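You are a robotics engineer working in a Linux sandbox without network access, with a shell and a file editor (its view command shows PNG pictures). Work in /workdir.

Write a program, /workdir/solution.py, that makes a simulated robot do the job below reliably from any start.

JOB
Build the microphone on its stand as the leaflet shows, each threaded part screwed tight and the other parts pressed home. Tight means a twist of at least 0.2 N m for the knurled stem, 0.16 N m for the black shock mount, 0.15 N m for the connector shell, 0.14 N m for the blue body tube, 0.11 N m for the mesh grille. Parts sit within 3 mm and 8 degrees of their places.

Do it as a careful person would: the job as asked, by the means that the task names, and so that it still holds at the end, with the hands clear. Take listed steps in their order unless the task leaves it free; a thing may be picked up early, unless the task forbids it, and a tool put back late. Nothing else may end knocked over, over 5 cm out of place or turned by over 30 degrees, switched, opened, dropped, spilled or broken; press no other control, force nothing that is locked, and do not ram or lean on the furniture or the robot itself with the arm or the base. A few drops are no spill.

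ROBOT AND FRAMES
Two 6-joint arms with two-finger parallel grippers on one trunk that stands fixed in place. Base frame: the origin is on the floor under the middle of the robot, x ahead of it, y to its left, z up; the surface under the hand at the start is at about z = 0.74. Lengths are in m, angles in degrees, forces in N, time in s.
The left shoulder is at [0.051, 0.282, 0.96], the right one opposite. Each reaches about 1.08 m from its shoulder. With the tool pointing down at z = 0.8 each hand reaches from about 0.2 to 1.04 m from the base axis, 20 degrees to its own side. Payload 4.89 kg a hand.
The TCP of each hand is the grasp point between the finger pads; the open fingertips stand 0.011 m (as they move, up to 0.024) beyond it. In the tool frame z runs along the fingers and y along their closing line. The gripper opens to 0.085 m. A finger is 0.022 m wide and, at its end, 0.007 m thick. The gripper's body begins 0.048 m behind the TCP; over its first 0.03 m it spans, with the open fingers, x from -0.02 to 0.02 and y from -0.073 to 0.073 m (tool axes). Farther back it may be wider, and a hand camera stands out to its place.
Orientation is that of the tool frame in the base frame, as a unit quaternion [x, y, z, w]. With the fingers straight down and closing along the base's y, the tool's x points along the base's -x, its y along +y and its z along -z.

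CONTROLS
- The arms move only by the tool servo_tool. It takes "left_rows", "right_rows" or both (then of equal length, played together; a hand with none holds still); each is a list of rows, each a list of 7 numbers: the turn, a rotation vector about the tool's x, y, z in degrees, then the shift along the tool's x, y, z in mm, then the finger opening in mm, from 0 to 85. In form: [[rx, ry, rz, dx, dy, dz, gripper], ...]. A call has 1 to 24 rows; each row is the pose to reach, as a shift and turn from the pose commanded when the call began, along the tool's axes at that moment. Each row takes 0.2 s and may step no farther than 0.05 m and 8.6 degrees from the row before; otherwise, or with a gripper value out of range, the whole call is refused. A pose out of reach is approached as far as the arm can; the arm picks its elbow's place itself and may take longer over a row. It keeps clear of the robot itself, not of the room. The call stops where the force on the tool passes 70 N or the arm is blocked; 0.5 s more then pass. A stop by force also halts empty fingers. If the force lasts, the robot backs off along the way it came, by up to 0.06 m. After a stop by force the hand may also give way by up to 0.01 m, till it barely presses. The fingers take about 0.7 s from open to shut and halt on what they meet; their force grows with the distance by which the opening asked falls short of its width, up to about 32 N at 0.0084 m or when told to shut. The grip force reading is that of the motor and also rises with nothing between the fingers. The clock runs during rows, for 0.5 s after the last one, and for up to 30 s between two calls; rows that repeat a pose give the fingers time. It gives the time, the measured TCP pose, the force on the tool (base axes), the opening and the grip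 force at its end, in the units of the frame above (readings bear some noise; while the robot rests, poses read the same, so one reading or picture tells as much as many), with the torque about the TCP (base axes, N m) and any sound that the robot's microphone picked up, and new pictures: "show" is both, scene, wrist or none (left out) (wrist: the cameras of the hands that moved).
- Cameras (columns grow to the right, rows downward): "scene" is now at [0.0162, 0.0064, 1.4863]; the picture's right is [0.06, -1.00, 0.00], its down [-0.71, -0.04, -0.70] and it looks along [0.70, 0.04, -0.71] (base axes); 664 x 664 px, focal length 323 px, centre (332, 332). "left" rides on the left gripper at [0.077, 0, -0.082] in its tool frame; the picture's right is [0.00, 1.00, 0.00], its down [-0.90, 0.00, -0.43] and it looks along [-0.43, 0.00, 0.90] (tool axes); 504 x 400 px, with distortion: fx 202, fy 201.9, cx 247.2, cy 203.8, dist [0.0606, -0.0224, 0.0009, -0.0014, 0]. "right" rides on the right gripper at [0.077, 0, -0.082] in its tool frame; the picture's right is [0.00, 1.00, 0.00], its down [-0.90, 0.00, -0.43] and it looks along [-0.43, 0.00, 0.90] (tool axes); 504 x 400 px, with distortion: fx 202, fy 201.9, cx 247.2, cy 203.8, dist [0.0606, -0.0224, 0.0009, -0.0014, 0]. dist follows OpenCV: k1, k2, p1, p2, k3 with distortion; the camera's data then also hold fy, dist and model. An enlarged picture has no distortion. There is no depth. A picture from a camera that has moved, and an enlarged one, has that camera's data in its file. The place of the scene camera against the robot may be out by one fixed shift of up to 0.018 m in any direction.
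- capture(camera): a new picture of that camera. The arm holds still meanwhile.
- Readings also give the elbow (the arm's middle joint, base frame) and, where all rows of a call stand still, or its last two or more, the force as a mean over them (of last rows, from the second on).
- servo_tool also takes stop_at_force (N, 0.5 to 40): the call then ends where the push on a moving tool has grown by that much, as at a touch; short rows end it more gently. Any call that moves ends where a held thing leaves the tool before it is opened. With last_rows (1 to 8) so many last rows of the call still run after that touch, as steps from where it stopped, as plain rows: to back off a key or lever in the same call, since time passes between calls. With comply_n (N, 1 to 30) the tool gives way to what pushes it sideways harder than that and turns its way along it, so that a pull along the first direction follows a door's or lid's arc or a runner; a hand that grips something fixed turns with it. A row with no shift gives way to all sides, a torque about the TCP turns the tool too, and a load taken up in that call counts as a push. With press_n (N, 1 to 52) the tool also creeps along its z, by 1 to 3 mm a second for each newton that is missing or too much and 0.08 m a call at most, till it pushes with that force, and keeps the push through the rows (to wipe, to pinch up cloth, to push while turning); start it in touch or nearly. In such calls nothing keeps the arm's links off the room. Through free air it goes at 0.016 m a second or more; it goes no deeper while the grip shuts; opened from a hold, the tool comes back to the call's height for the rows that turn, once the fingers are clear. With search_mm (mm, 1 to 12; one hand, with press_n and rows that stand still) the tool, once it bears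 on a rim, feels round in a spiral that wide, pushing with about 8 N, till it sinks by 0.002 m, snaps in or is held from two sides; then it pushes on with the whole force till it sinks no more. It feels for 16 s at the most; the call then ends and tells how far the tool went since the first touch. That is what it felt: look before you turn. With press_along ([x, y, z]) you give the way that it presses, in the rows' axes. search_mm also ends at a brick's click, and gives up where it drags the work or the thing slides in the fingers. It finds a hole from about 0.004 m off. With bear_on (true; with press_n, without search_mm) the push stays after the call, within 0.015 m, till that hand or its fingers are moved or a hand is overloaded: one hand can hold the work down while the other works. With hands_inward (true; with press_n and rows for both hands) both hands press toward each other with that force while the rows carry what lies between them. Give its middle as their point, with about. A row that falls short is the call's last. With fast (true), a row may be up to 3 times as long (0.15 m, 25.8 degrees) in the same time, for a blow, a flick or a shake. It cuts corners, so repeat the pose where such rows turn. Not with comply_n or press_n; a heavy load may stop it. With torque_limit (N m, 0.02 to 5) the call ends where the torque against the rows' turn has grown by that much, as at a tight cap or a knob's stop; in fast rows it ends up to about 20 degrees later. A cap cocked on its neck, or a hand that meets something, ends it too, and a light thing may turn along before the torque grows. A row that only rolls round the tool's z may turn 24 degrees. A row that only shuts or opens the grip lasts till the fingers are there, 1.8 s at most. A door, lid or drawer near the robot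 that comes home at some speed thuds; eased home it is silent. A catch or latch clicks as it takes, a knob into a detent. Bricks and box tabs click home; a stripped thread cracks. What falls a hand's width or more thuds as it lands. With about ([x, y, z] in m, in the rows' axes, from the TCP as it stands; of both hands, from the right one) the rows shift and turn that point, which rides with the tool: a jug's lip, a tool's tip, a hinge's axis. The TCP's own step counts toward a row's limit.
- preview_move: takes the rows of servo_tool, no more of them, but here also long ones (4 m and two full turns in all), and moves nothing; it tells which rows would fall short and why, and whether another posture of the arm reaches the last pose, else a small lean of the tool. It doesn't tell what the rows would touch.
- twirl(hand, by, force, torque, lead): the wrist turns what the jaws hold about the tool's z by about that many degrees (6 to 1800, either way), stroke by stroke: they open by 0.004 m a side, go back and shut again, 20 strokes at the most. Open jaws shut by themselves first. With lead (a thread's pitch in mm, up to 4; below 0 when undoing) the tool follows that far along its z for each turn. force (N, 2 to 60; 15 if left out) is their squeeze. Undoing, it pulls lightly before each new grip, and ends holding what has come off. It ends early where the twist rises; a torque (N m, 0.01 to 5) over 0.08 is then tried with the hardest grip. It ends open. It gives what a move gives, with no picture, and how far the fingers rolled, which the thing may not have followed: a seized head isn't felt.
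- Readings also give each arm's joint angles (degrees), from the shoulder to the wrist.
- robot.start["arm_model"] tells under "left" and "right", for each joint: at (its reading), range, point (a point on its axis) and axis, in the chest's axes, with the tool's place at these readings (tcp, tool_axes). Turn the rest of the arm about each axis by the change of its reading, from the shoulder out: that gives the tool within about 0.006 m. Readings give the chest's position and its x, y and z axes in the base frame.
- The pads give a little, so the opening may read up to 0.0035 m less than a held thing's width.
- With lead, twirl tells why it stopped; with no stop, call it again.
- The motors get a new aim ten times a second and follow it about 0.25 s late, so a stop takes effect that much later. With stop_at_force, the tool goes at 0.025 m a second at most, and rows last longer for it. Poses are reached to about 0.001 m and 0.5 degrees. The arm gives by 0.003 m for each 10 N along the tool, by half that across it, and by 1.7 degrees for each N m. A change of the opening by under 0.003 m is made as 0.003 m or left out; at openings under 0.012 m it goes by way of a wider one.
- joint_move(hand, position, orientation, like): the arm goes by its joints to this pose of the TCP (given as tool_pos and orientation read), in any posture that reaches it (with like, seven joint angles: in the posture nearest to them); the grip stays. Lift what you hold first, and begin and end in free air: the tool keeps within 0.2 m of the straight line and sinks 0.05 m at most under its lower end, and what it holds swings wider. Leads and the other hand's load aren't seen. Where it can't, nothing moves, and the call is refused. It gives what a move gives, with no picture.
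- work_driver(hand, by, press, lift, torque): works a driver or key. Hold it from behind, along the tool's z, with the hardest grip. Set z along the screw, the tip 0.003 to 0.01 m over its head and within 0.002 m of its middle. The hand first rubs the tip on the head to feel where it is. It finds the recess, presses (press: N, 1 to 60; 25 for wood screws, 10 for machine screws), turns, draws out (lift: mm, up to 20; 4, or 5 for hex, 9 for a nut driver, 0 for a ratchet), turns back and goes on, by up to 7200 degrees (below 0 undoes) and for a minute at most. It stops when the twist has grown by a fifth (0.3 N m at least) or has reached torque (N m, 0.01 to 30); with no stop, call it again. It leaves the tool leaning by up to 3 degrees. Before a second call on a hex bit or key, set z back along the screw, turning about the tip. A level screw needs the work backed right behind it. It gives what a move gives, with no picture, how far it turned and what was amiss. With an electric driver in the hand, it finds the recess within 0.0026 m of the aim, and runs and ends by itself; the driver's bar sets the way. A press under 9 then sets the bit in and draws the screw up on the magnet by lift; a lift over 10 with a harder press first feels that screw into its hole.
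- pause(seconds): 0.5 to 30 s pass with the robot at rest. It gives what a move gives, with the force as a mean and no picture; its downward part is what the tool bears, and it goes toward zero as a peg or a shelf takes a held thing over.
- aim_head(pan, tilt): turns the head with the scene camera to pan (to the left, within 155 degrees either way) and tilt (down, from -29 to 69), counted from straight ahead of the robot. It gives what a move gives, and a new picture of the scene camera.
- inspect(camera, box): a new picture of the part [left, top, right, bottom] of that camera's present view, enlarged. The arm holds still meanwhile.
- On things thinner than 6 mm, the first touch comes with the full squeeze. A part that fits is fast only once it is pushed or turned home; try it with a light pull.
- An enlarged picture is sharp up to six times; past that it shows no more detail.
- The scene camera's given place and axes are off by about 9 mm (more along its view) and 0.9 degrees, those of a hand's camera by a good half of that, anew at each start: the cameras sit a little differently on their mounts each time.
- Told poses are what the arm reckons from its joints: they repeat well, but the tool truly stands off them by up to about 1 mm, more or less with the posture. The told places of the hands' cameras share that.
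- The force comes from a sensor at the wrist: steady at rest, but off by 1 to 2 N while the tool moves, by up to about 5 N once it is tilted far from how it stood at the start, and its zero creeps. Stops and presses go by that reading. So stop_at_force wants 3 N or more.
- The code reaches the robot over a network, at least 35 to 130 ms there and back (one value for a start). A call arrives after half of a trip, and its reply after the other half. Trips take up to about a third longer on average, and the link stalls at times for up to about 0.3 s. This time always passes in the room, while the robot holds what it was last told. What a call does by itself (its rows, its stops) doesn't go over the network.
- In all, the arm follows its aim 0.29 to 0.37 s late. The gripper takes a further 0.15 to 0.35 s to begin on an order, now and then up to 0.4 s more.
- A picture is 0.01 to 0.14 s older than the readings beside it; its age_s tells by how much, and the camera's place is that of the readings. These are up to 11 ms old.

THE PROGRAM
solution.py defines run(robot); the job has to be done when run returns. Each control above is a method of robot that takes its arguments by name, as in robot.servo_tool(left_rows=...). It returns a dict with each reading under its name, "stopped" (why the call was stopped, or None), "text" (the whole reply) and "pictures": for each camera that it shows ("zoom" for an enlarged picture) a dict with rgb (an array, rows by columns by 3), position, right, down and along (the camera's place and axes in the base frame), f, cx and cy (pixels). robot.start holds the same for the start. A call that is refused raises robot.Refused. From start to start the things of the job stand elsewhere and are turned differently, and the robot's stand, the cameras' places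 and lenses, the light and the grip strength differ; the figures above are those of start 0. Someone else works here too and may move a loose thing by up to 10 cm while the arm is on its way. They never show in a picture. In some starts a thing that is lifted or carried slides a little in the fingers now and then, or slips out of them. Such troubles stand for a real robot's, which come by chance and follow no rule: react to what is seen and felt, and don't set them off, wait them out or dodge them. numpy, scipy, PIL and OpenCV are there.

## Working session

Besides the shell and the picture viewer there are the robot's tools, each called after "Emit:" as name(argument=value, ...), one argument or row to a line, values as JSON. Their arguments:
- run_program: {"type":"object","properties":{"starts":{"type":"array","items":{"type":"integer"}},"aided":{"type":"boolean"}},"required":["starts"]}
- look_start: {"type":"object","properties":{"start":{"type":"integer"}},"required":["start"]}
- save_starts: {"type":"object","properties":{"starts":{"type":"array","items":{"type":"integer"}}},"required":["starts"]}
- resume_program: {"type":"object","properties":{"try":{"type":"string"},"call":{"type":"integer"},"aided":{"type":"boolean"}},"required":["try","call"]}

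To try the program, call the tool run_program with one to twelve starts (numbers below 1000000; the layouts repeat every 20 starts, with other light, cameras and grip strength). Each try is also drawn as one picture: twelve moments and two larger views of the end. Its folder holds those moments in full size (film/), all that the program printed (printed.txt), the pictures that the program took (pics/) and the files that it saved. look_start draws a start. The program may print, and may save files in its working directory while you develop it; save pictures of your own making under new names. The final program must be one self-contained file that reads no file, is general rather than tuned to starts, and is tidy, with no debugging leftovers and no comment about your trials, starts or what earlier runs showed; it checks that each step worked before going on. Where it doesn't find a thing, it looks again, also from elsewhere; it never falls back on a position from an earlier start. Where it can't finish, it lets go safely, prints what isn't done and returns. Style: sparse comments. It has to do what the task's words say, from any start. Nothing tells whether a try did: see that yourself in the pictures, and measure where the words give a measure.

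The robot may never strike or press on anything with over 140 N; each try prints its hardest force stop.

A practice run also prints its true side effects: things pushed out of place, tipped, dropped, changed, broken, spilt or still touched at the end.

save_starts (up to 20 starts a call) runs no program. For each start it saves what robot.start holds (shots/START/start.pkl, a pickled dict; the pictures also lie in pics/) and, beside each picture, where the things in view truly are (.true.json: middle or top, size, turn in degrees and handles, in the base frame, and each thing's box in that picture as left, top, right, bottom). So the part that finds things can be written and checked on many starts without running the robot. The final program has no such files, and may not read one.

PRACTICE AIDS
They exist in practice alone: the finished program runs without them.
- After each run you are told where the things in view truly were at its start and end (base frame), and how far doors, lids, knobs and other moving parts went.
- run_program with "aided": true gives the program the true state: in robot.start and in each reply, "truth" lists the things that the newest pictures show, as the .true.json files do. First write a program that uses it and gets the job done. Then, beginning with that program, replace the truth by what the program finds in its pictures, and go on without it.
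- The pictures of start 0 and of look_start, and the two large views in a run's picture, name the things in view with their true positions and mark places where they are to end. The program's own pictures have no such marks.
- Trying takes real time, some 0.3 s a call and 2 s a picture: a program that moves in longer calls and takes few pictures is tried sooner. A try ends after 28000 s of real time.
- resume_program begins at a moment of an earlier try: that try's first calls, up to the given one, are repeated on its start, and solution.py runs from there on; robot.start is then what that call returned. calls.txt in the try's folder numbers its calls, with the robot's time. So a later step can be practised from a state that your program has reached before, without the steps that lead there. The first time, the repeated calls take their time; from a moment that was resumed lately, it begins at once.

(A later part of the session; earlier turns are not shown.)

View /tmp/m0.png

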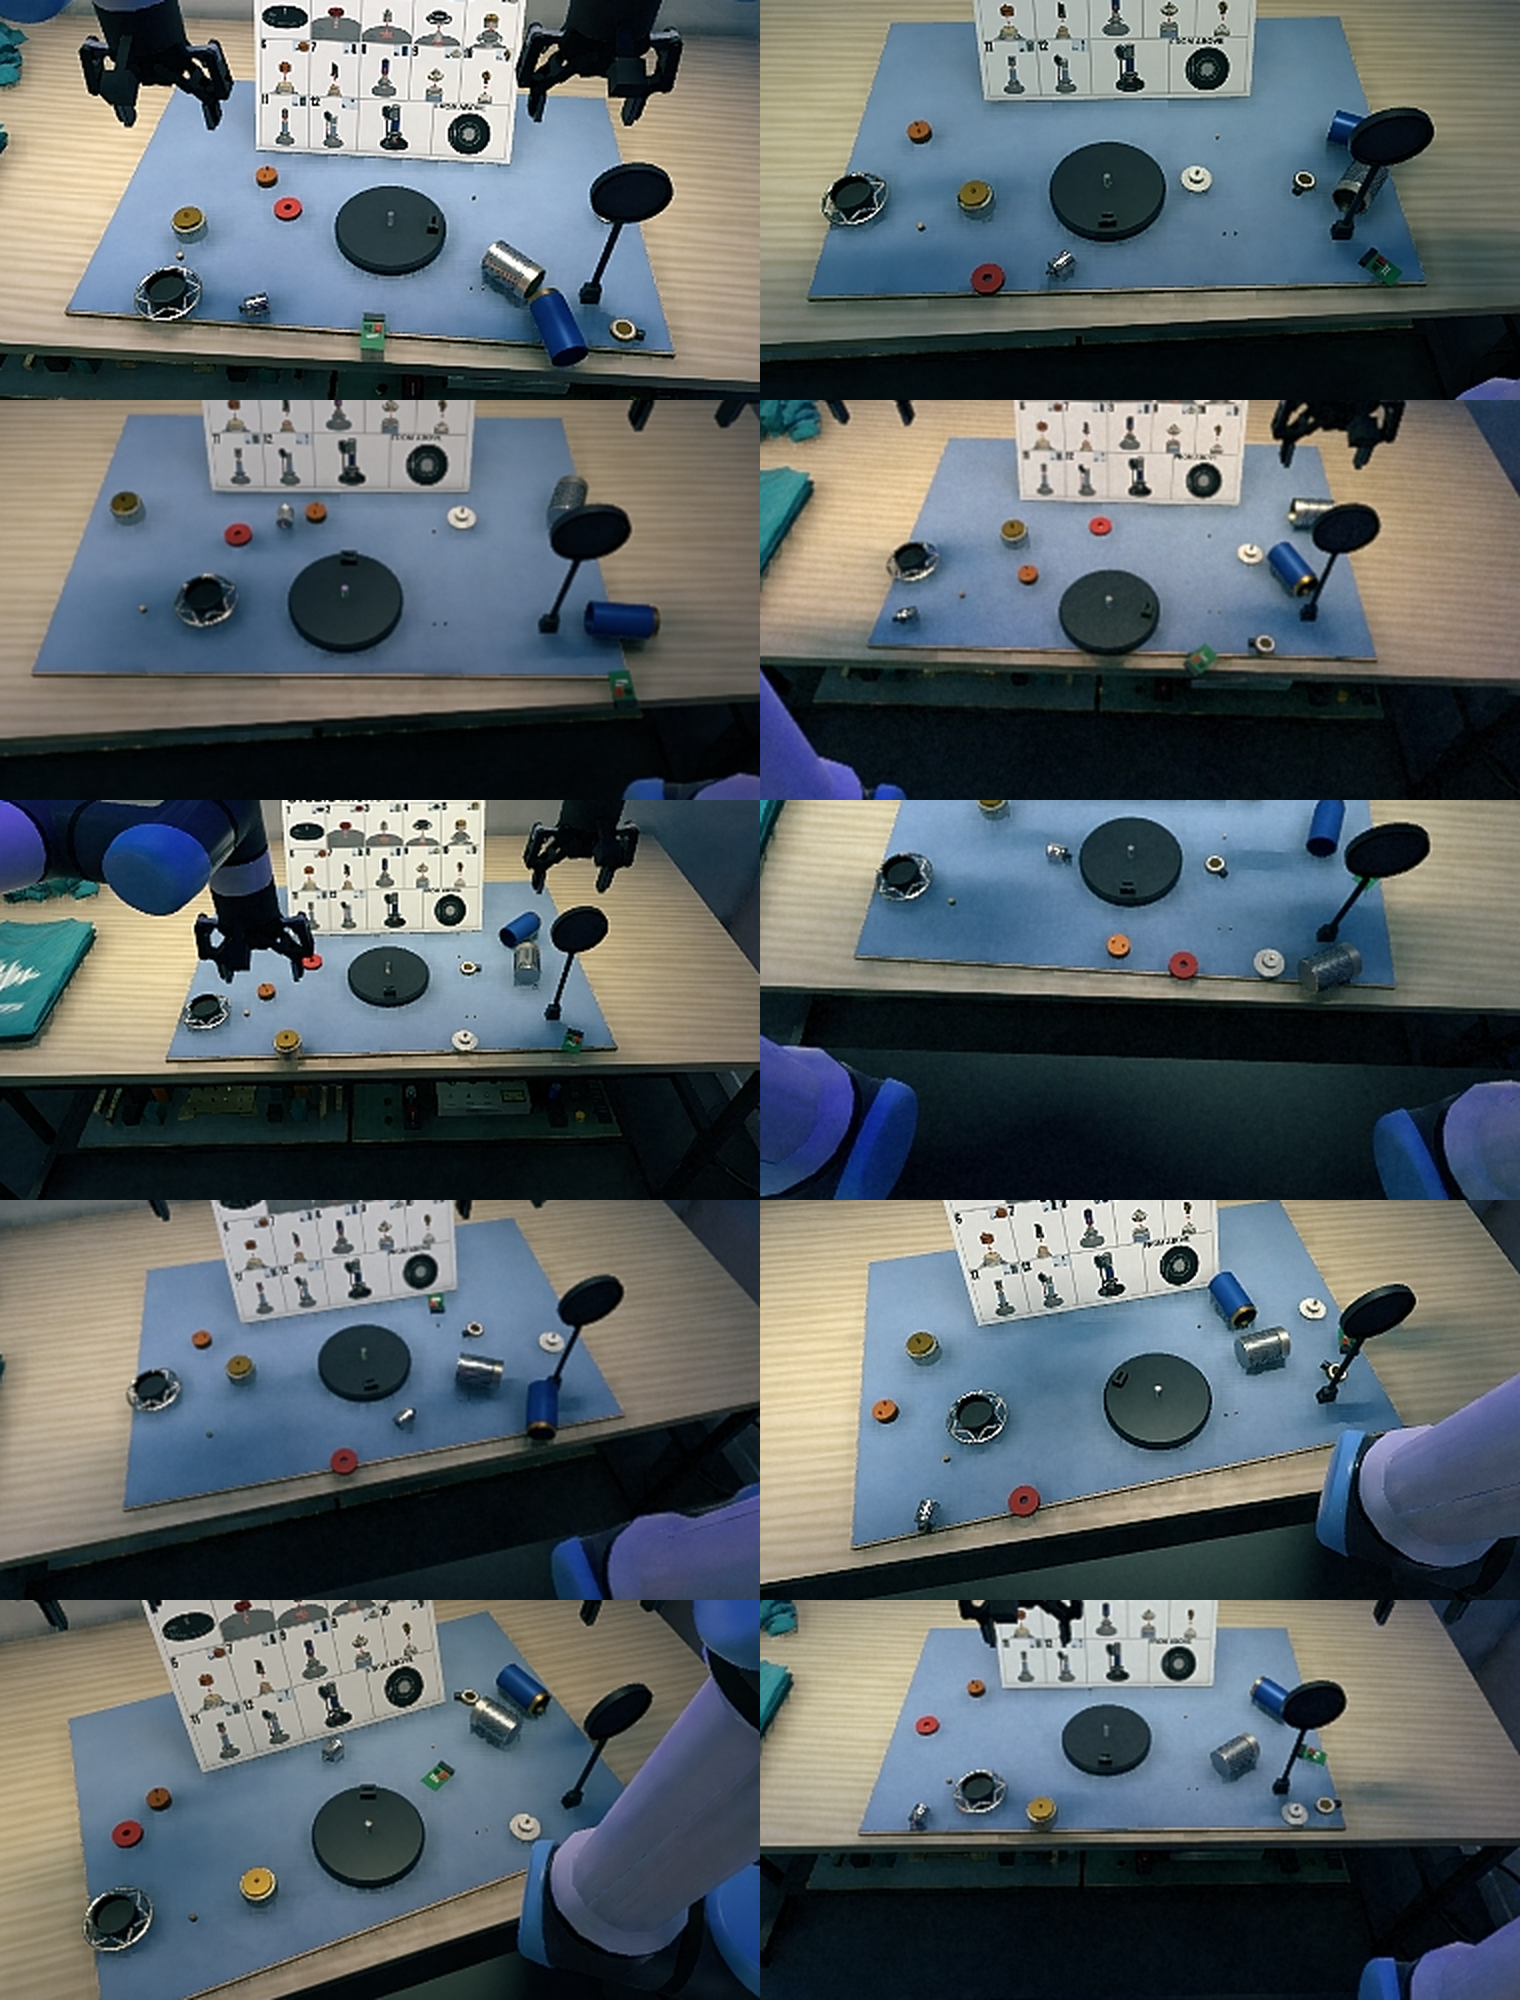

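View /tmp/m1.png

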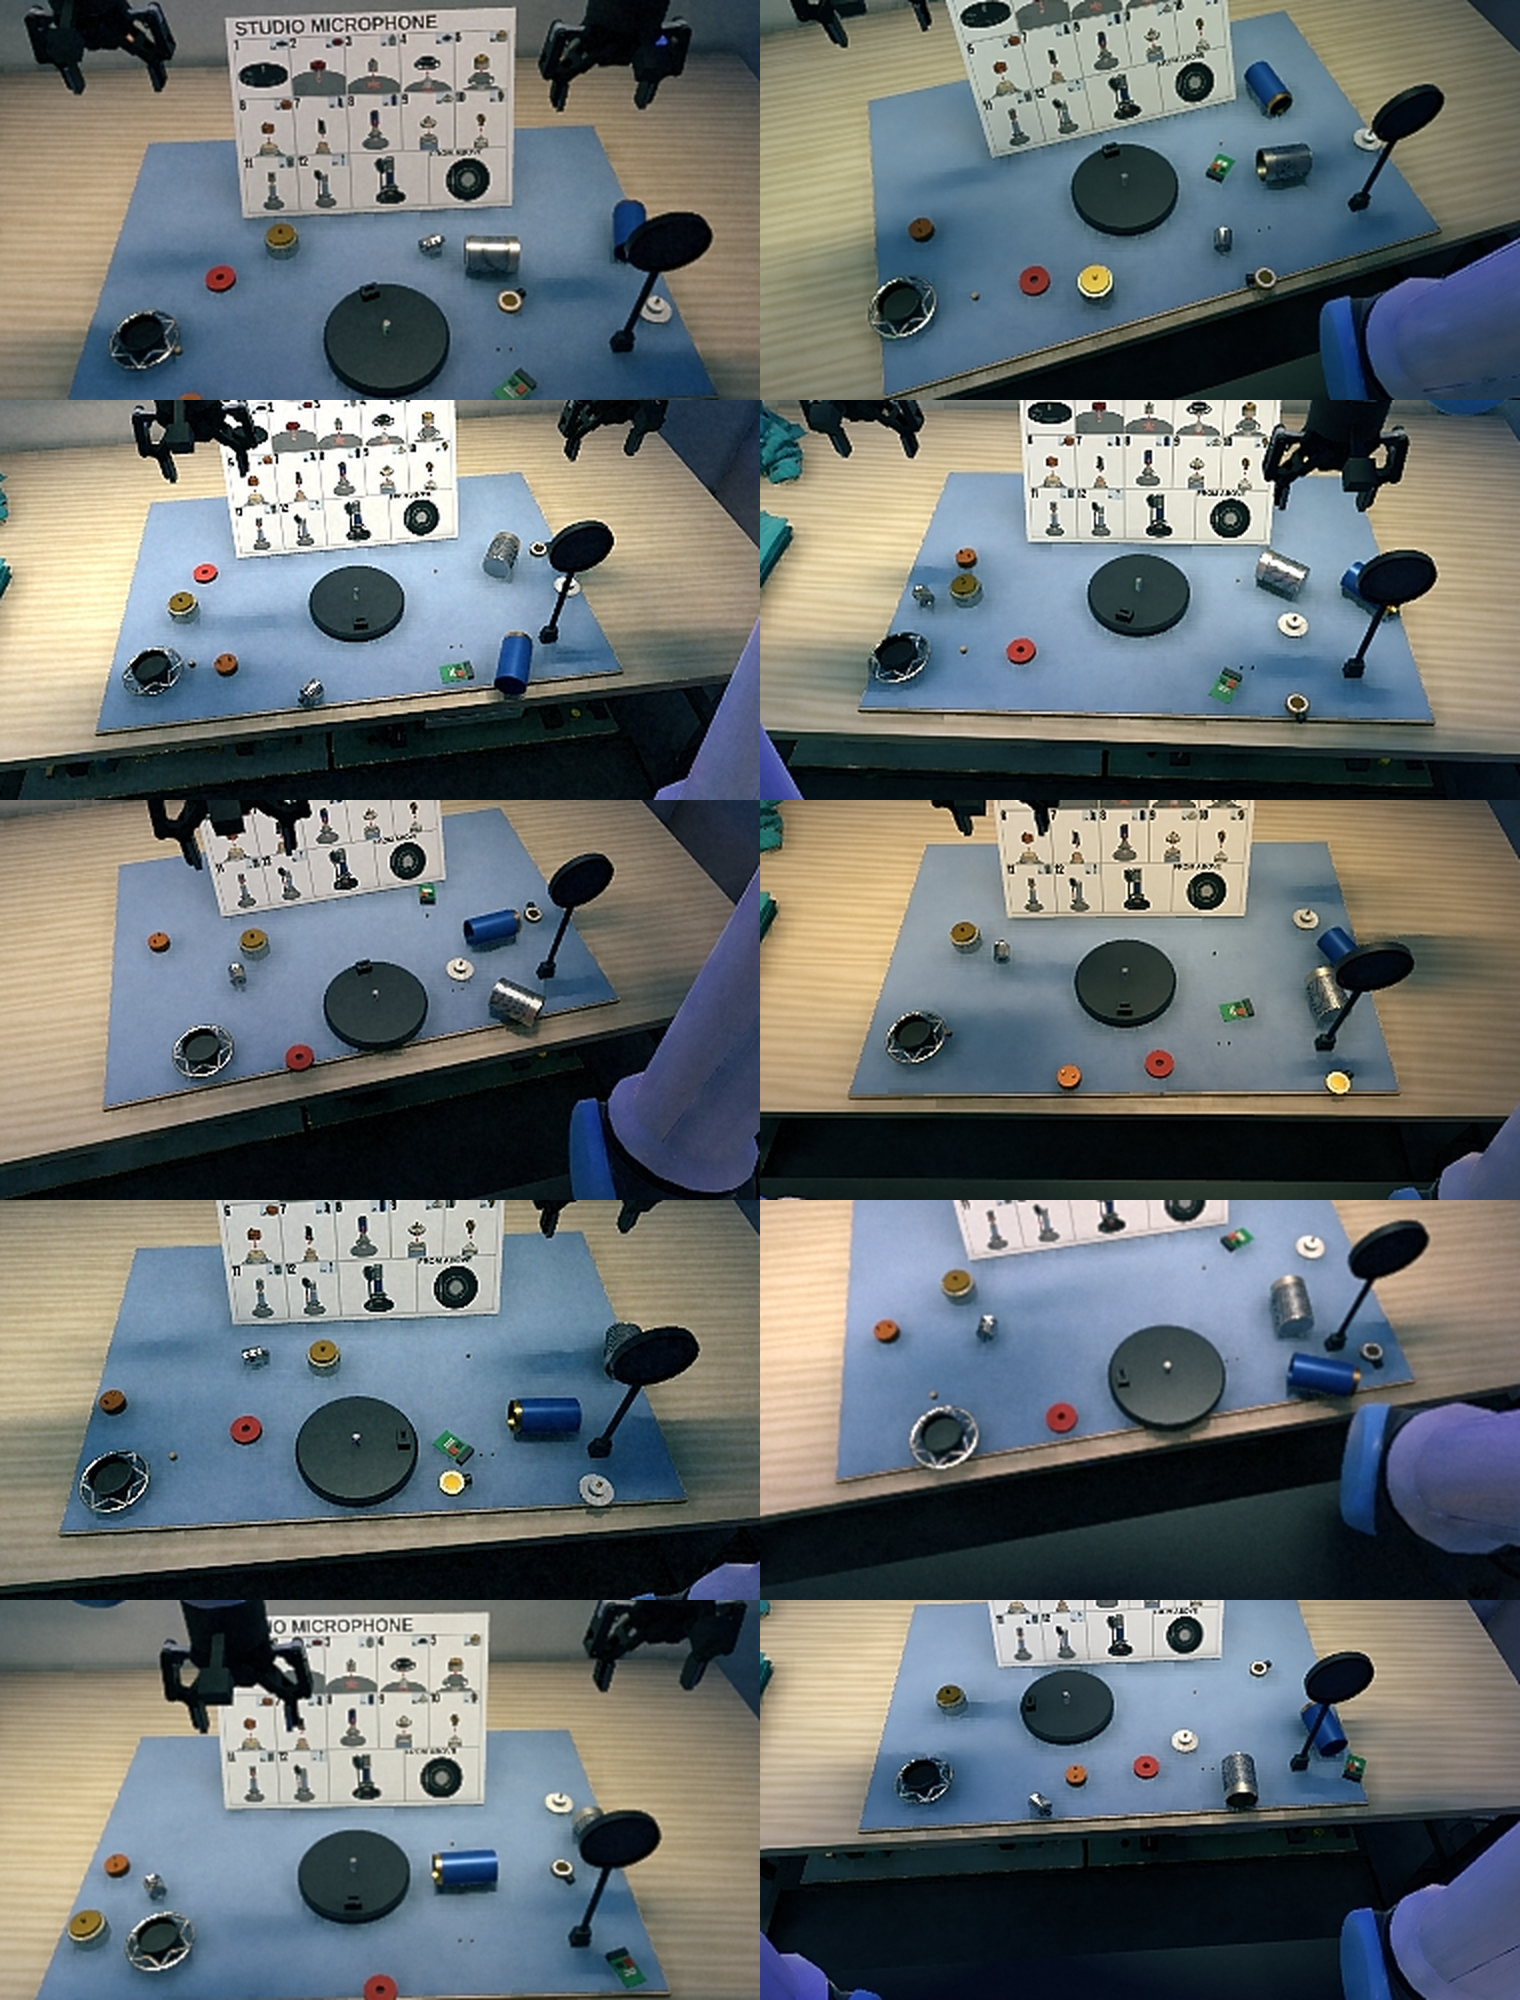

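```bash
python3 -c "
import importlib
for m in 'numpy scipy cv2 PIL torch sklearn numba matplotlib mujoco skimage jax'.split():
    try: print(m, importlib.import_module(m).__version__)
    except Exception as e: print(m,'no')
"; which gcc g++ cc clang rustc go; lscpu | head -30; df -h /workdir /tmp
```

```text
numpy 2.3.5
scipy 1.16.1
cv2 4.12.0
PIL 12.3.0
torch no
sklearn no
numba no
matplotlib no
mujoco 3.10.0
skimage no
jax no
Filesystem      Size  Used Avail Use% Mounted on
/dev/vda        252G  1.4G   80G   2% /
/dev/vda        252G  1.4G   80G   2% /which: no gcc in (/usr/local/sbin:/usr/local/bin:/usr/sbin:/usr/bin:/sbin:/bin)
which: no g++ in (/usr/local/sbin:/usr/local/bin:/usr/sbin:/usr/bin:/sbin:/bin)
which: no cc in (/usr/local/sbin:/usr/local/bin:/usr/sbin:/usr/bin:/sbin:/bin)
which: no clang in (/usr/local/sbin:/usr/local/bin:/usr/sbin:/usr/bin:/sbin:/bin)
which: no rustc in (/usr/local/sbin:/usr/local/bin:/usr/sbin:/usr/bin:/sbin:/bin)
which: no go in (/usr/local/sbin:/usr/local/bin:/usr/sbin:/usr/bin:/sbin:/bin)
bash: lscpu: command not found
```

```bash
mkdir -p /workdir/dev && cd /workdir
cat > dev/base.py <<'EOF'
import numpy as np, time, os
from scipy.spatial.transform import Rotation as Rot
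DOWN = np.diag([-1.,1.,-1.])
def Rz(a): return Rot.from_euler('z',a,degrees=True).as_matrix()
def Ry(a): return Rot.from_euler('y',a,degrees=True).as_matrix()
def Rx(a): return Rot.from_euler('x',a,degrees=True).as_matrix()
def short(r,h):
    return {k[len(h)+1:]:v for k,v in r.items() if k.startswith(h) and 'elbow' not in k}
class H:
    def __init__(s,robot,name):
        s.robot=robot; s.name=name; s.r=robot.start; s.g=85. if s.r[name+'_width']>0.08 else max(0,s.r[name+'_width']*1000-10)
    @property
    def p(s): return np.array(s.r[s.name+'_tool_pos'])
    @property
    def R(s): return Rot.from_quat(s.r[s.name+'_orientation']).as_matrix()
    def rows(s,rows,**k):
        k.setdefault('show','none')
        s.r=s.robot.servo_tool(**{s.name+'_rows':[[float(x) for x in r] for r in rows]},**k); return s.r
    def go(s,p,R=None,g=None,step=0.04,astep=8,n=None,**k):
        if g is not None: s.g=g
        for _ in range(6):
            R1=s.R if R is None else R
            d=s.R.T@(np.array(p)-s.p); w=np.degrees(Rot.from_matrix(s.R.T@R1).as_rotvec())
            m=n or max(1,int(np.ceil(max(np.linalg.norm(d)/step,np.linalg.norm(w)/astep))))
            s.rows([list(w*i/m)+list(d*1000*i/m)+[s.g] for i in range(1,min(m,24)+1)],**k)
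            if m<=24 or s.r['stopped']: break
        if s.r['stopped']: print('STOP',s.r['stopped'])
        return s.r
    def grip(s,g,n=1):
        s.g=g; return s.rows([[0]*6+[g]]*n)
    def zoom(s,P,rad):
        c=s.p+s.R@np.array([0.077,0,-0.082]); 
        A=s.R@np.array([[0,1,0],[-.903,0,-.4296],[-.4296,0,.903]]).T
        q=A.T@(np.array(P)-c); u=247.2+202*q[0]/q[2]; v=203.8+202*q[1]/q[2]; w=202*rad/q[2]
        b=[max(0,u-w*1.26),max(0,v-w),min(504,u+w*1.26),min(400,v+w)]
        return s.robot.inspect(camera=s.name,box=[int(x) for x in b])
    def view(s,P,dist,yaw=0,elev=64.5):
        R=Rz(yaw)@Ry(-(64.5-elev))@DOWN
        p=np.array(P)-R@(np.array([0.077,0,-0.082])+dist*np.array([-.4296,0,.903]))
        return p,R
def truth(r,key):
    for t in r['truth']:
        if key in t['name']: return t
EOF
cat > solution.py <<'EOF'
import sys,os,time; sys.path.insert(0,'/workdir/dev')
print(os.getcwd(), os.listdir('.'), os.cpu_count())
from base import *
def run(robot):
    L=H(robot,'left'); Rr=H(robot,'right'); T=robot.start
    t0=time.time()
    Rr.go([0.45,-0.45,1.15])
    print(Rr.r['text'], time.time()-t0)
    # leaflet
    L.go([0.55,0.03,1.0],Ry(-30)@DOWN)
    L.go([0.60,0.03,0.95],Ry(-40)@DOWN,show='both'); print(L.r['text'], time.time()-t0)
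    for y in (0.17,0.09,0.01,-0.07,-0.13):
        for z,x in ((0.93,0.9),(0.87,0.86),(0.8,0.81)):
            L.zoom([x,y,z],0.05)
    print(time.time()-t0)
    for key,rad in (('foot',0.09),('damper',.03),('stem',.03),('mount',.055),('shell',.035),('transformer',.03),('circuit',.035)):
        c=np.array(truth(T,key)['centre'])
        L.go(L.p*[1,1,0]+[0,0,0.95])
        p,R=L.view(c,0.19); L.go([p[0],p[1],0.95],R); L.go(p,R); L.zoom(c,rad)
    print(time.time()-t0)
EOF
```

```text
(no output)
```

Emit:
run_program(
  starts=[0],
  aided=true,
)

```text
start 0: the program ran to its end; ended at 37 s after 46 calls; force stops 0; side effects: none; picture: runs/003_start0/film.png
truly, at the start (base frame, m): heavy round stand foot middle [0.625, 0.012, 0.772], turned -5.0 degrees; red rubber damper middle [0.658, 0.169, 0.757], turned -4.0 degrees; knurled stem middle [0.477, 0.186, 0.765], turned -162.0 degrees; black shock mount middle [0.491, 0.304, 0.767], turned -135.0 degrees; connector shell middle [0.609, 0.305, 0.774], turned 60.0 degrees; copper output transformer middle [0.721, 0.213, 0.764], turned -10.0 degrees; green circuit board middle [0.451, 0.027, 0.757], turned -91.0 degrees; blue body tube middle [0.461, -0.206, 0.776], turned 32.0 degrees; cream capsule deck middle [0.678, -0.317, 0.766], turned -129.0 degrees; gold microphone capsule middle [0.47, -0.3, 0.758], turned 160.0 degrees; mesh grille middle [0.546, -0.158, 0.777], turned 49.0 degrees; pop screen middle [0.521, -0.261, 0.878], turned -91.0 degrees; microphone work board middle [0.718, 0.035, 0.754], turned -91.0 degrees; microphone leaflet middle [0.88, 0.031, 0.885], turned -91.0 degrees
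truly, at the end (base frame, m): heavy round stand foot middle [0.625, 0.012, 0.772], turned -5.0 degrees; red rubber damper middle [0.658, 0.169, 0.757], turned -4.0 degrees; knurled stem middle [0.477, 0.186, 0.765], turned -162.0 degrees; black shock mount middle [0.491, 0.304, 0.767], turned -135.0 degrees; connector shell middle [0.609, 0.305, 0.774], turned 60.0 degrees; copper output transformer middle [0.721, 0.213, 0.764], turned -10.0 degrees; green circuit board middle [0.451, 0.027, 0.757], turned -91.0 degrees; blue body tube middle [0.461, -0.206, 0.776], turned 32.0 degrees; cream capsule deck middle [0.678, -0.317, 0.766], turned -129.0 degrees; gold microphone capsule middle [0.47, -0.3, 0.758], turned 160.0 degrees; mesh grille middle [0.546, -0.158, 0.777], turned 49.0 degrees; pop screen middle [0.521, -0.261, 0.878], turned -91.0 degrees; microphone work board middle [0.718, 0.035, 0.754], turned -91.0 degrees; microphone leaflet middle [0.88, 0.031, 0.885], turned -91.0 degrees
/workdir/runs/003_start0 ['.link', 'solution.py', 'printed.txt', 'pics'] 2
t: 2.3
left_tool_pos: [0.5394, 0.2535, 1.0309]
left_orientation: [0.0, 1.0, -0.001, 0.0]
left_force: [0.1, 0.1, 0.2]
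left_wrist_torque: [-0.02, 0.01, 0.0]
left_width: 0.0851
left_finger_force: 0.0
left_joint angles: [3.8, 1.8, 0.0, 104.7, 106.6, 89.9, 3.8]
left_elbow: [0.073, 0.4118, 1.3849]
right_tool_pos: [0.4493, -0.4495, 1.1504]
right_orientation: [0.0, 1.0, 0.002, 0.001]
right_force: [0.3, 0.5, -0.1]
right_wrist_torque: [-0.07, 0.06, 0.0]
right_width: 0.0851
right_finger_force: 0.0
right_joint angles: [-24.6, -17.1, 0.0, 103.3, 86.2, 89.8, -24.6]
right_elbow: [-0.051, -0.3619, 1.3659]
right joints allow a turn about the tool's z of: [200.0, -150.0]
chest position: [0.0001, -0.0001, 0.96]
chest axes: [[1.0, -0.0001, 0.0], [0.0001, 1.0, 0.0], [0.0, 0.0, 1.0]]
head pan, tilt: [3.6, 45.6] 0.5944879055023193
t: 5.6
left_tool_pos: [0.5998, 0.0302, 0.95]
left_orientation: [0.0, 0.94, -0.001, 0.342]
left_force: [0.8, -0.1, -0.2]
left_wrist_torque: [0.02, 0.1, 0.02]
left_width: 0.0851
left_finger_force: 0.1
left_joint angles: [31.2, 23.3, 0.0, 110.9, 169.9, 109.4, 25.0]
left_elbow: [0.1999, 0.3269, 1.3497]
right_tool_pos: [0.4499, -0.4503, 1.1501]
right_orientation: [0.0, 1.0, 0.0, 0.0]
right_force: [-0.2, -0.3, -0.4]
right_wrist_torque: [0.03, -0.01, 0.0]
right_width: 0.0851
right_finger_force: 0.0
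right_joint angles: [-24.5, -16.9, 0.0, 103.2, 86.3, 90.0, -24.5]
right_elbow: [-0.05, -0.3618, 1.367]
left joints allow a turn about the tool's z of: [200.0, -150.0]
chest position: [0.0001, -0.0001, 0.96]
chest axes: [[1.0, 0.0, 0.0], [0.0, 1.0, 0.0], [0.0, 0.0, 1.0]]
head pan, tilt: [3.6, 45.6] 2.11025071144104
5.899605989456177
16.00442147254944
```

```bash
cd /workdir; cat > dev/mont.py <<'EOF'
import sys,glob
from PIL import Image, ImageDraw
def mont(files,cols,out,size=None,gamma=1.0):
    ims=[Image.open(f).convert('RGB') for f in files]
    w,h=size or (max(i.width for i in ims),max(i.height for i in ims))
    rows=(len(ims)+cols-1)//cols
    W=Image.new('RGB',(cols*w,rows*h))
    for k,(im,f) in enumerate(zip(ims,files)):
        if size:
            s=min(w/im.width,h/im.height); im=im.resize((int(im.width*s),int(im.height*s)),Image.LANCZOS)
        if gamma!=1: im=im.point([int(255*(i/255)**gamma) for i in range(256)]*3)
        ImageDraw.Draw(im).text((2,2),f.split('/')[-1],fill=(255,255,0))
        W.paste(im,((k%cols)*w,(k//cols)*h))
    W.save(out)
if __name__=='__main__':
    import argparse
    a=argparse.ArgumentParser(); a.add_argument('files',nargs='+'); a.add_argument('-c',type=int,default=3); a.add_argument('-o',default='/tmp/m.png'); a.add_argument('-s',type=int,nargs=2); a.add_argument('-g',type=float,default=1.0)
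    a=a.parse_args(); mont(a.files,a.c,a.o,a.s,a.g)
EOF
ls runs/003_start0/pics/*.png | xargs -n1 basename | tr '\n' ' '; cd runs/003_start0/pics; python3 /workdir/dev/mont.py $(ls *_zoom.png | head -15) -c 3 -g 0.7 -o /tmp/a.png;  python3 /workdir/dev/mont.py $(ls *_zoom.png | tail -7) *_left.png -c 3 -g 0.7 -o /tmp/b.png
```

```text
000_left.png 000_right.png 000_scene.png 003_left.png 003_scene.png 004_zoom.png 005_zoom.png 006_zoom.png 007_zoom.png 008_zoom.png 009_zoom.png 010_zoom.png 011_zoom.png 012_zoom.png 013_zoom.png 014_zoom.png 015_zoom.png 016_zoom.png 017_zoom.png 018_zoom.png 023_zoom.png 027_zoom.png 032_zoom.png 037_zoom.png 042_zoom.png 046_zoom.png 051_zoom.png 
```

View /tmp/a.png

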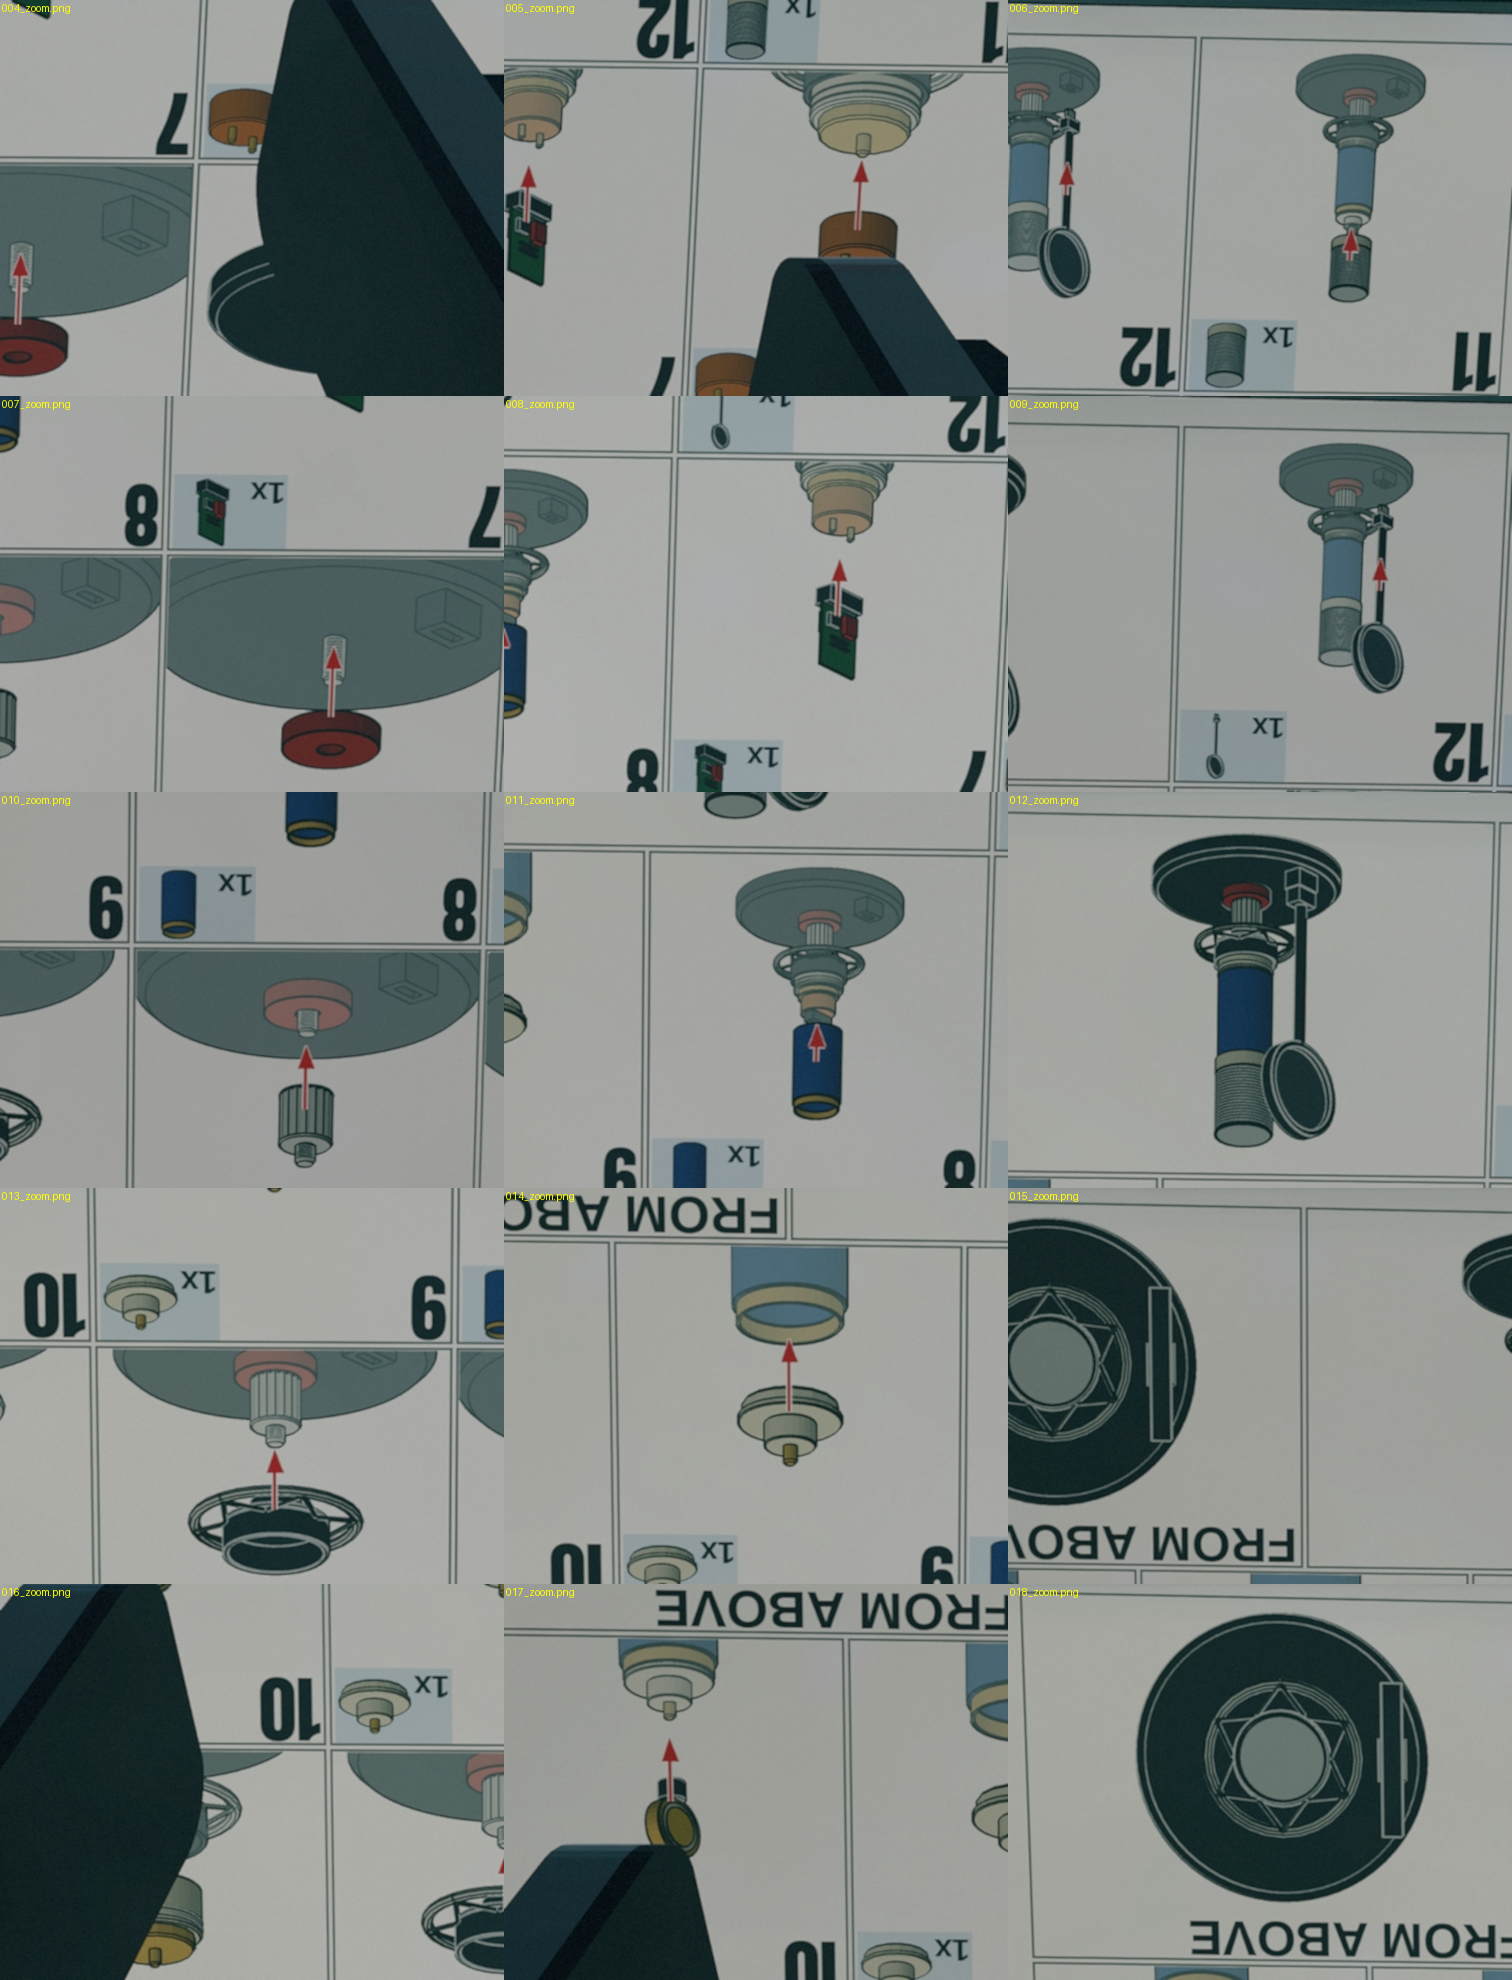

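View /tmp/b.png

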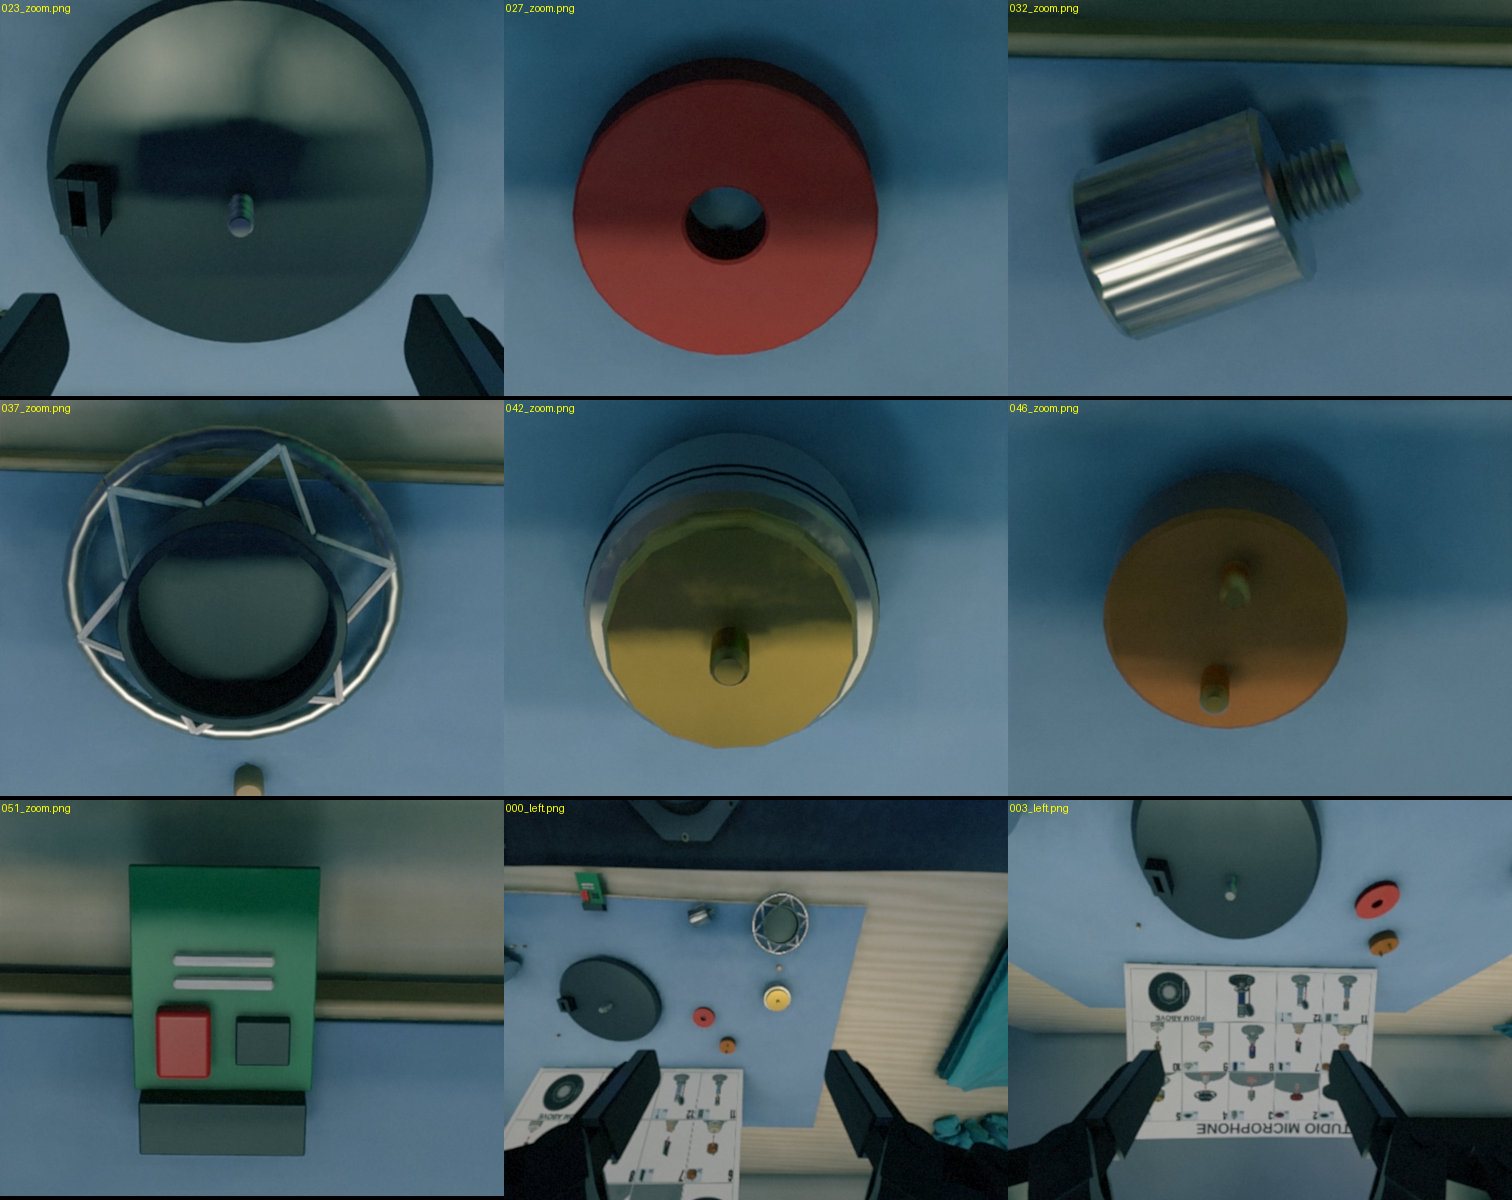

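```bash
cd /workdir; cat > solution.py <<'EOF'
import sys,os,time; sys.path.insert(0,'/workdir/dev')
from base import *
def run(robot):
    L=H(robot,'left'); Rr=H(robot,'right'); T=robot.start
    Rr.go([0.45,-0.45,1.15])
    L.go([0.53,0.12,0.9]); 
    for g in (85,70,55,45,35,25,15,0):
        L.go([0.53,0.14,0.785],DOWN,g=g); L.grip(g,3)
        r=L.go([0.53,0.14,0.755],DOWN,stop_at_force=4,step=0.002)
        r2=robot.pause(seconds=0.5)
        print(g,r['stopped'],short(r,'left')['tool_pos'],r['left_force'],r2['left_tool_pos'],r2['left_force'],r2['left_width'])
    print(r['text'])
    L.go([0.53,0.14,0.95],DOWN,g=85)
    # view the left gripper from the right camera
    L.go([0.55,0.2,1.0],DOWN)
    p,R=Rr.view([0.55,0.2,1.1],0.4,90,0); print(p)
    r=Rr.go(p,R,show='both'); print(r['text'])
    Rr.zoom([0.55,0.2,1.1],0.17)
    L.go([0.55,0.2,1.0],Rz(90)@DOWN)
    Rr.zoom([0.55,0.2,1.1],0.17)
    L.grip(40,3);  Rr.zoom([0.55,0.2,1.03],0.08)
    L.grip(0,3);  Rr.zoom([0.55,0.2,1.03],0.08)
    L.go([0.55,0.2,1.0],DOWN);  Rr.zoom([0.55,0.2,1.03],0.08)
EOF
```

```text
(no output)
```

Emit:
run_program(
  starts=[0],
  aided=true,
)

```text
start 0: the program ran to its end; ended at 71 s after 46 calls; force stops 0; side effects: none; picture: runs/004_start0/film.png
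truly, at the start (base frame, m): heavy round stand foot middle [0.625, 0.012, 0.772], turned -5.0 degrees; red rubber damper middle [0.658, 0.169, 0.757], turned -4.0 degrees; knurled stem middle [0.477, 0.186, 0.765], turned -162.0 degrees; black shock mount middle [0.491, 0.304, 0.767], turned -135.0 degrees; connector shell middle [0.609, 0.305, 0.774], turned 60.0 degrees; copper output transformer middle [0.721, 0.213, 0.764], turned -10.0 degrees; green circuit board middle [0.451, 0.027, 0.757], turned -91.0 degrees; blue body tube middle [0.461, -0.206, 0.776], turned 32.0 degrees; cream capsule deck middle [0.678, -0.317, 0.766], turned -129.0 degrees; gold microphone capsule middle [0.47, -0.3, 0.758], turned 160.0 degrees; mesh grille middle [0.546, -0.158, 0.777], turned 49.0 degrees; pop screen middle [0.521, -0.261, 0.878], turned -91.0 degrees; microphone work board middle [0.718, 0.035, 0.754], turned -91.0 degrees; microphone leaflet middle [0.88, 0.031, 0.885], turned -91.0 degrees
truly, at the end (base frame, m): heavy round stand foot middle [0.625, 0.012, 0.772], turned -5.0 degrees; red rubber damper middle [0.658, 0.169, 0.757], turned -4.0 degrees; knurled stem middle [0.475, 0.185, 0.765], turned -159.0 degrees; black shock mount middle [0.491, 0.304, 0.767], turned -135.0 degrees; connector shell middle [0.609, 0.305, 0.774], turned 60.0 degrees; copper output transformer middle [0.721, 0.213, 0.764], turned -10.0 degrees; green circuit board middle [0.451, 0.027, 0.757], turned -91.0 degrees; blue body tube middle [0.459, -0.2, 0.775], turned 108.0 degrees; gold microphone capsule middle [0.47, -0.3, 0.758], turned 160.0 degrees; mesh grille middle [0.543, -0.156, 0.777], turned 134.0 degrees; pop screen middle [0.521, -0.261, 0.878], turned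 -91.0 degrees; microphone work board middle [0.718, 0.035, 0.754], turned -91.0 degrees; microphone leaflet middle [0.88, 0.031, 0.885], turned -91.0 degrees
's line, as far along as the tool got
15 stopped in row 7 (left hand): the force on the tool changed by as much as was asked; the commanded pose now lies on the row's line, as far along as the tool got [0.5302, 0.1401, 0.7763] [-0.2, 0.2, 1.3] [0.5302, 0.1401, 0.7764] [-0.2, 0.2, 0.9] 0.0147
STOP stopped in row 7 (left hand): the force on the tool changed by as much as was asked; the commanded pose now lies on the row's line, as far along as the tool got
0 stopped in row 7 (left hand): the force on the tool changed by as much as was asked; the commanded pose now lies on the row's line, as far along as the tool got [0.529, 0.1398, 0.7761] [0.4, -0.1, 0.5] [0.5299, 0.1401, 0.7758] [0.0, -0.3, -0.1] 0.0
t: 52.8
left_tool_pos: [0.529, 0.1398, 0.7761]
left_orientation: [0.0, 1.0, 0.0, 0.0]
left_force: [0.4, -0.1, 0.5]
left_wrist_torque: [0.01, 0.02, 0.01]
left_width: 0.0
left_finger_force: 22.6
left_joint angles: [16.6, 28.0, 0.0, 116.1, 144.1, 90.0, 16.7]
left_elbow: [0.249, 0.3561, 1.3349]
right_tool_pos: [0.4497, -0.4496, 1.15]
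right_orientation: [0.0, 1.0, 0.0, 0.0]
right_force: [0.0, -0.4, 0.0]
right_wrist_torque: [0.06, -0.01, 0.0]
right_width: 0.0851
right_finger_force: 0.1
right_joint angles: [-24.4, -17.0, 0.0, 103.2, 86.3, 90.0, -24.4]
right_elbow: [-0.0501, -0.3623, 1.3669]
left joints allow a turn about the tool's z of: [190.0, -150.0]
chest position: [0.0001, -0.0001, 0.96]
chest axes: [[1.0, 0.0, 0.0], [0.0, 1.0, 0.0], [0.0, 0.0, 1.0]]
head pan, tilt: [3.6, 45.6]
stopped in row 7 (left hand): the force on the tool changed by as much as was asked; the commanded pose now lies on the row's line, as far along as the tool got
[ 0.55       -0.09283148  1.13459751]
t: 60.4
left_tool_pos: [0.5497, 0.1996, 1.0004]
left_orientation: [0.0, 1.0, 0.003, 0.0]
left_force: [-0.1, -0.5, 0.2]
left_wrist_torque: [0.06, -0.03, 0.0]
left_width: 0.0851
left_finger_force: 0.1
left_joint angles: [9.9, 7.3, 0.0, 103.5, 110.8, 90.3, 9.9]
left_elbow: [0.112, 0.4039, 1.382]
right_tool_pos: [0.5496, -0.0926, 1.1331]
right_orientation: [-0.598, 0.6, 0.375, 0.375]
right_force: [-1.0, -0.5, -1.1]
right_wrist_torque: [0.2, -0.14, -0.18]
right_width: 0.0851
right_finger_force: 0.1
right_joint angles: [-2.9, 2.2, 0.0, 108.0, 104.4, 26.0, -96.4]
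right_elbow: [0.077, -0.4139, 1.3852]
right joints allow a turn about the tool's z of: [270.0, -80.0]
chest position: [0.0001, -0.0001, 0.96]
chest axes: [[1.0, 0.0001, 0.0], [-0.0001, 1.0, 0.0], [0.0, 0.0, 1.0]]
head pan, tilt: [3.6, 45.6]
```

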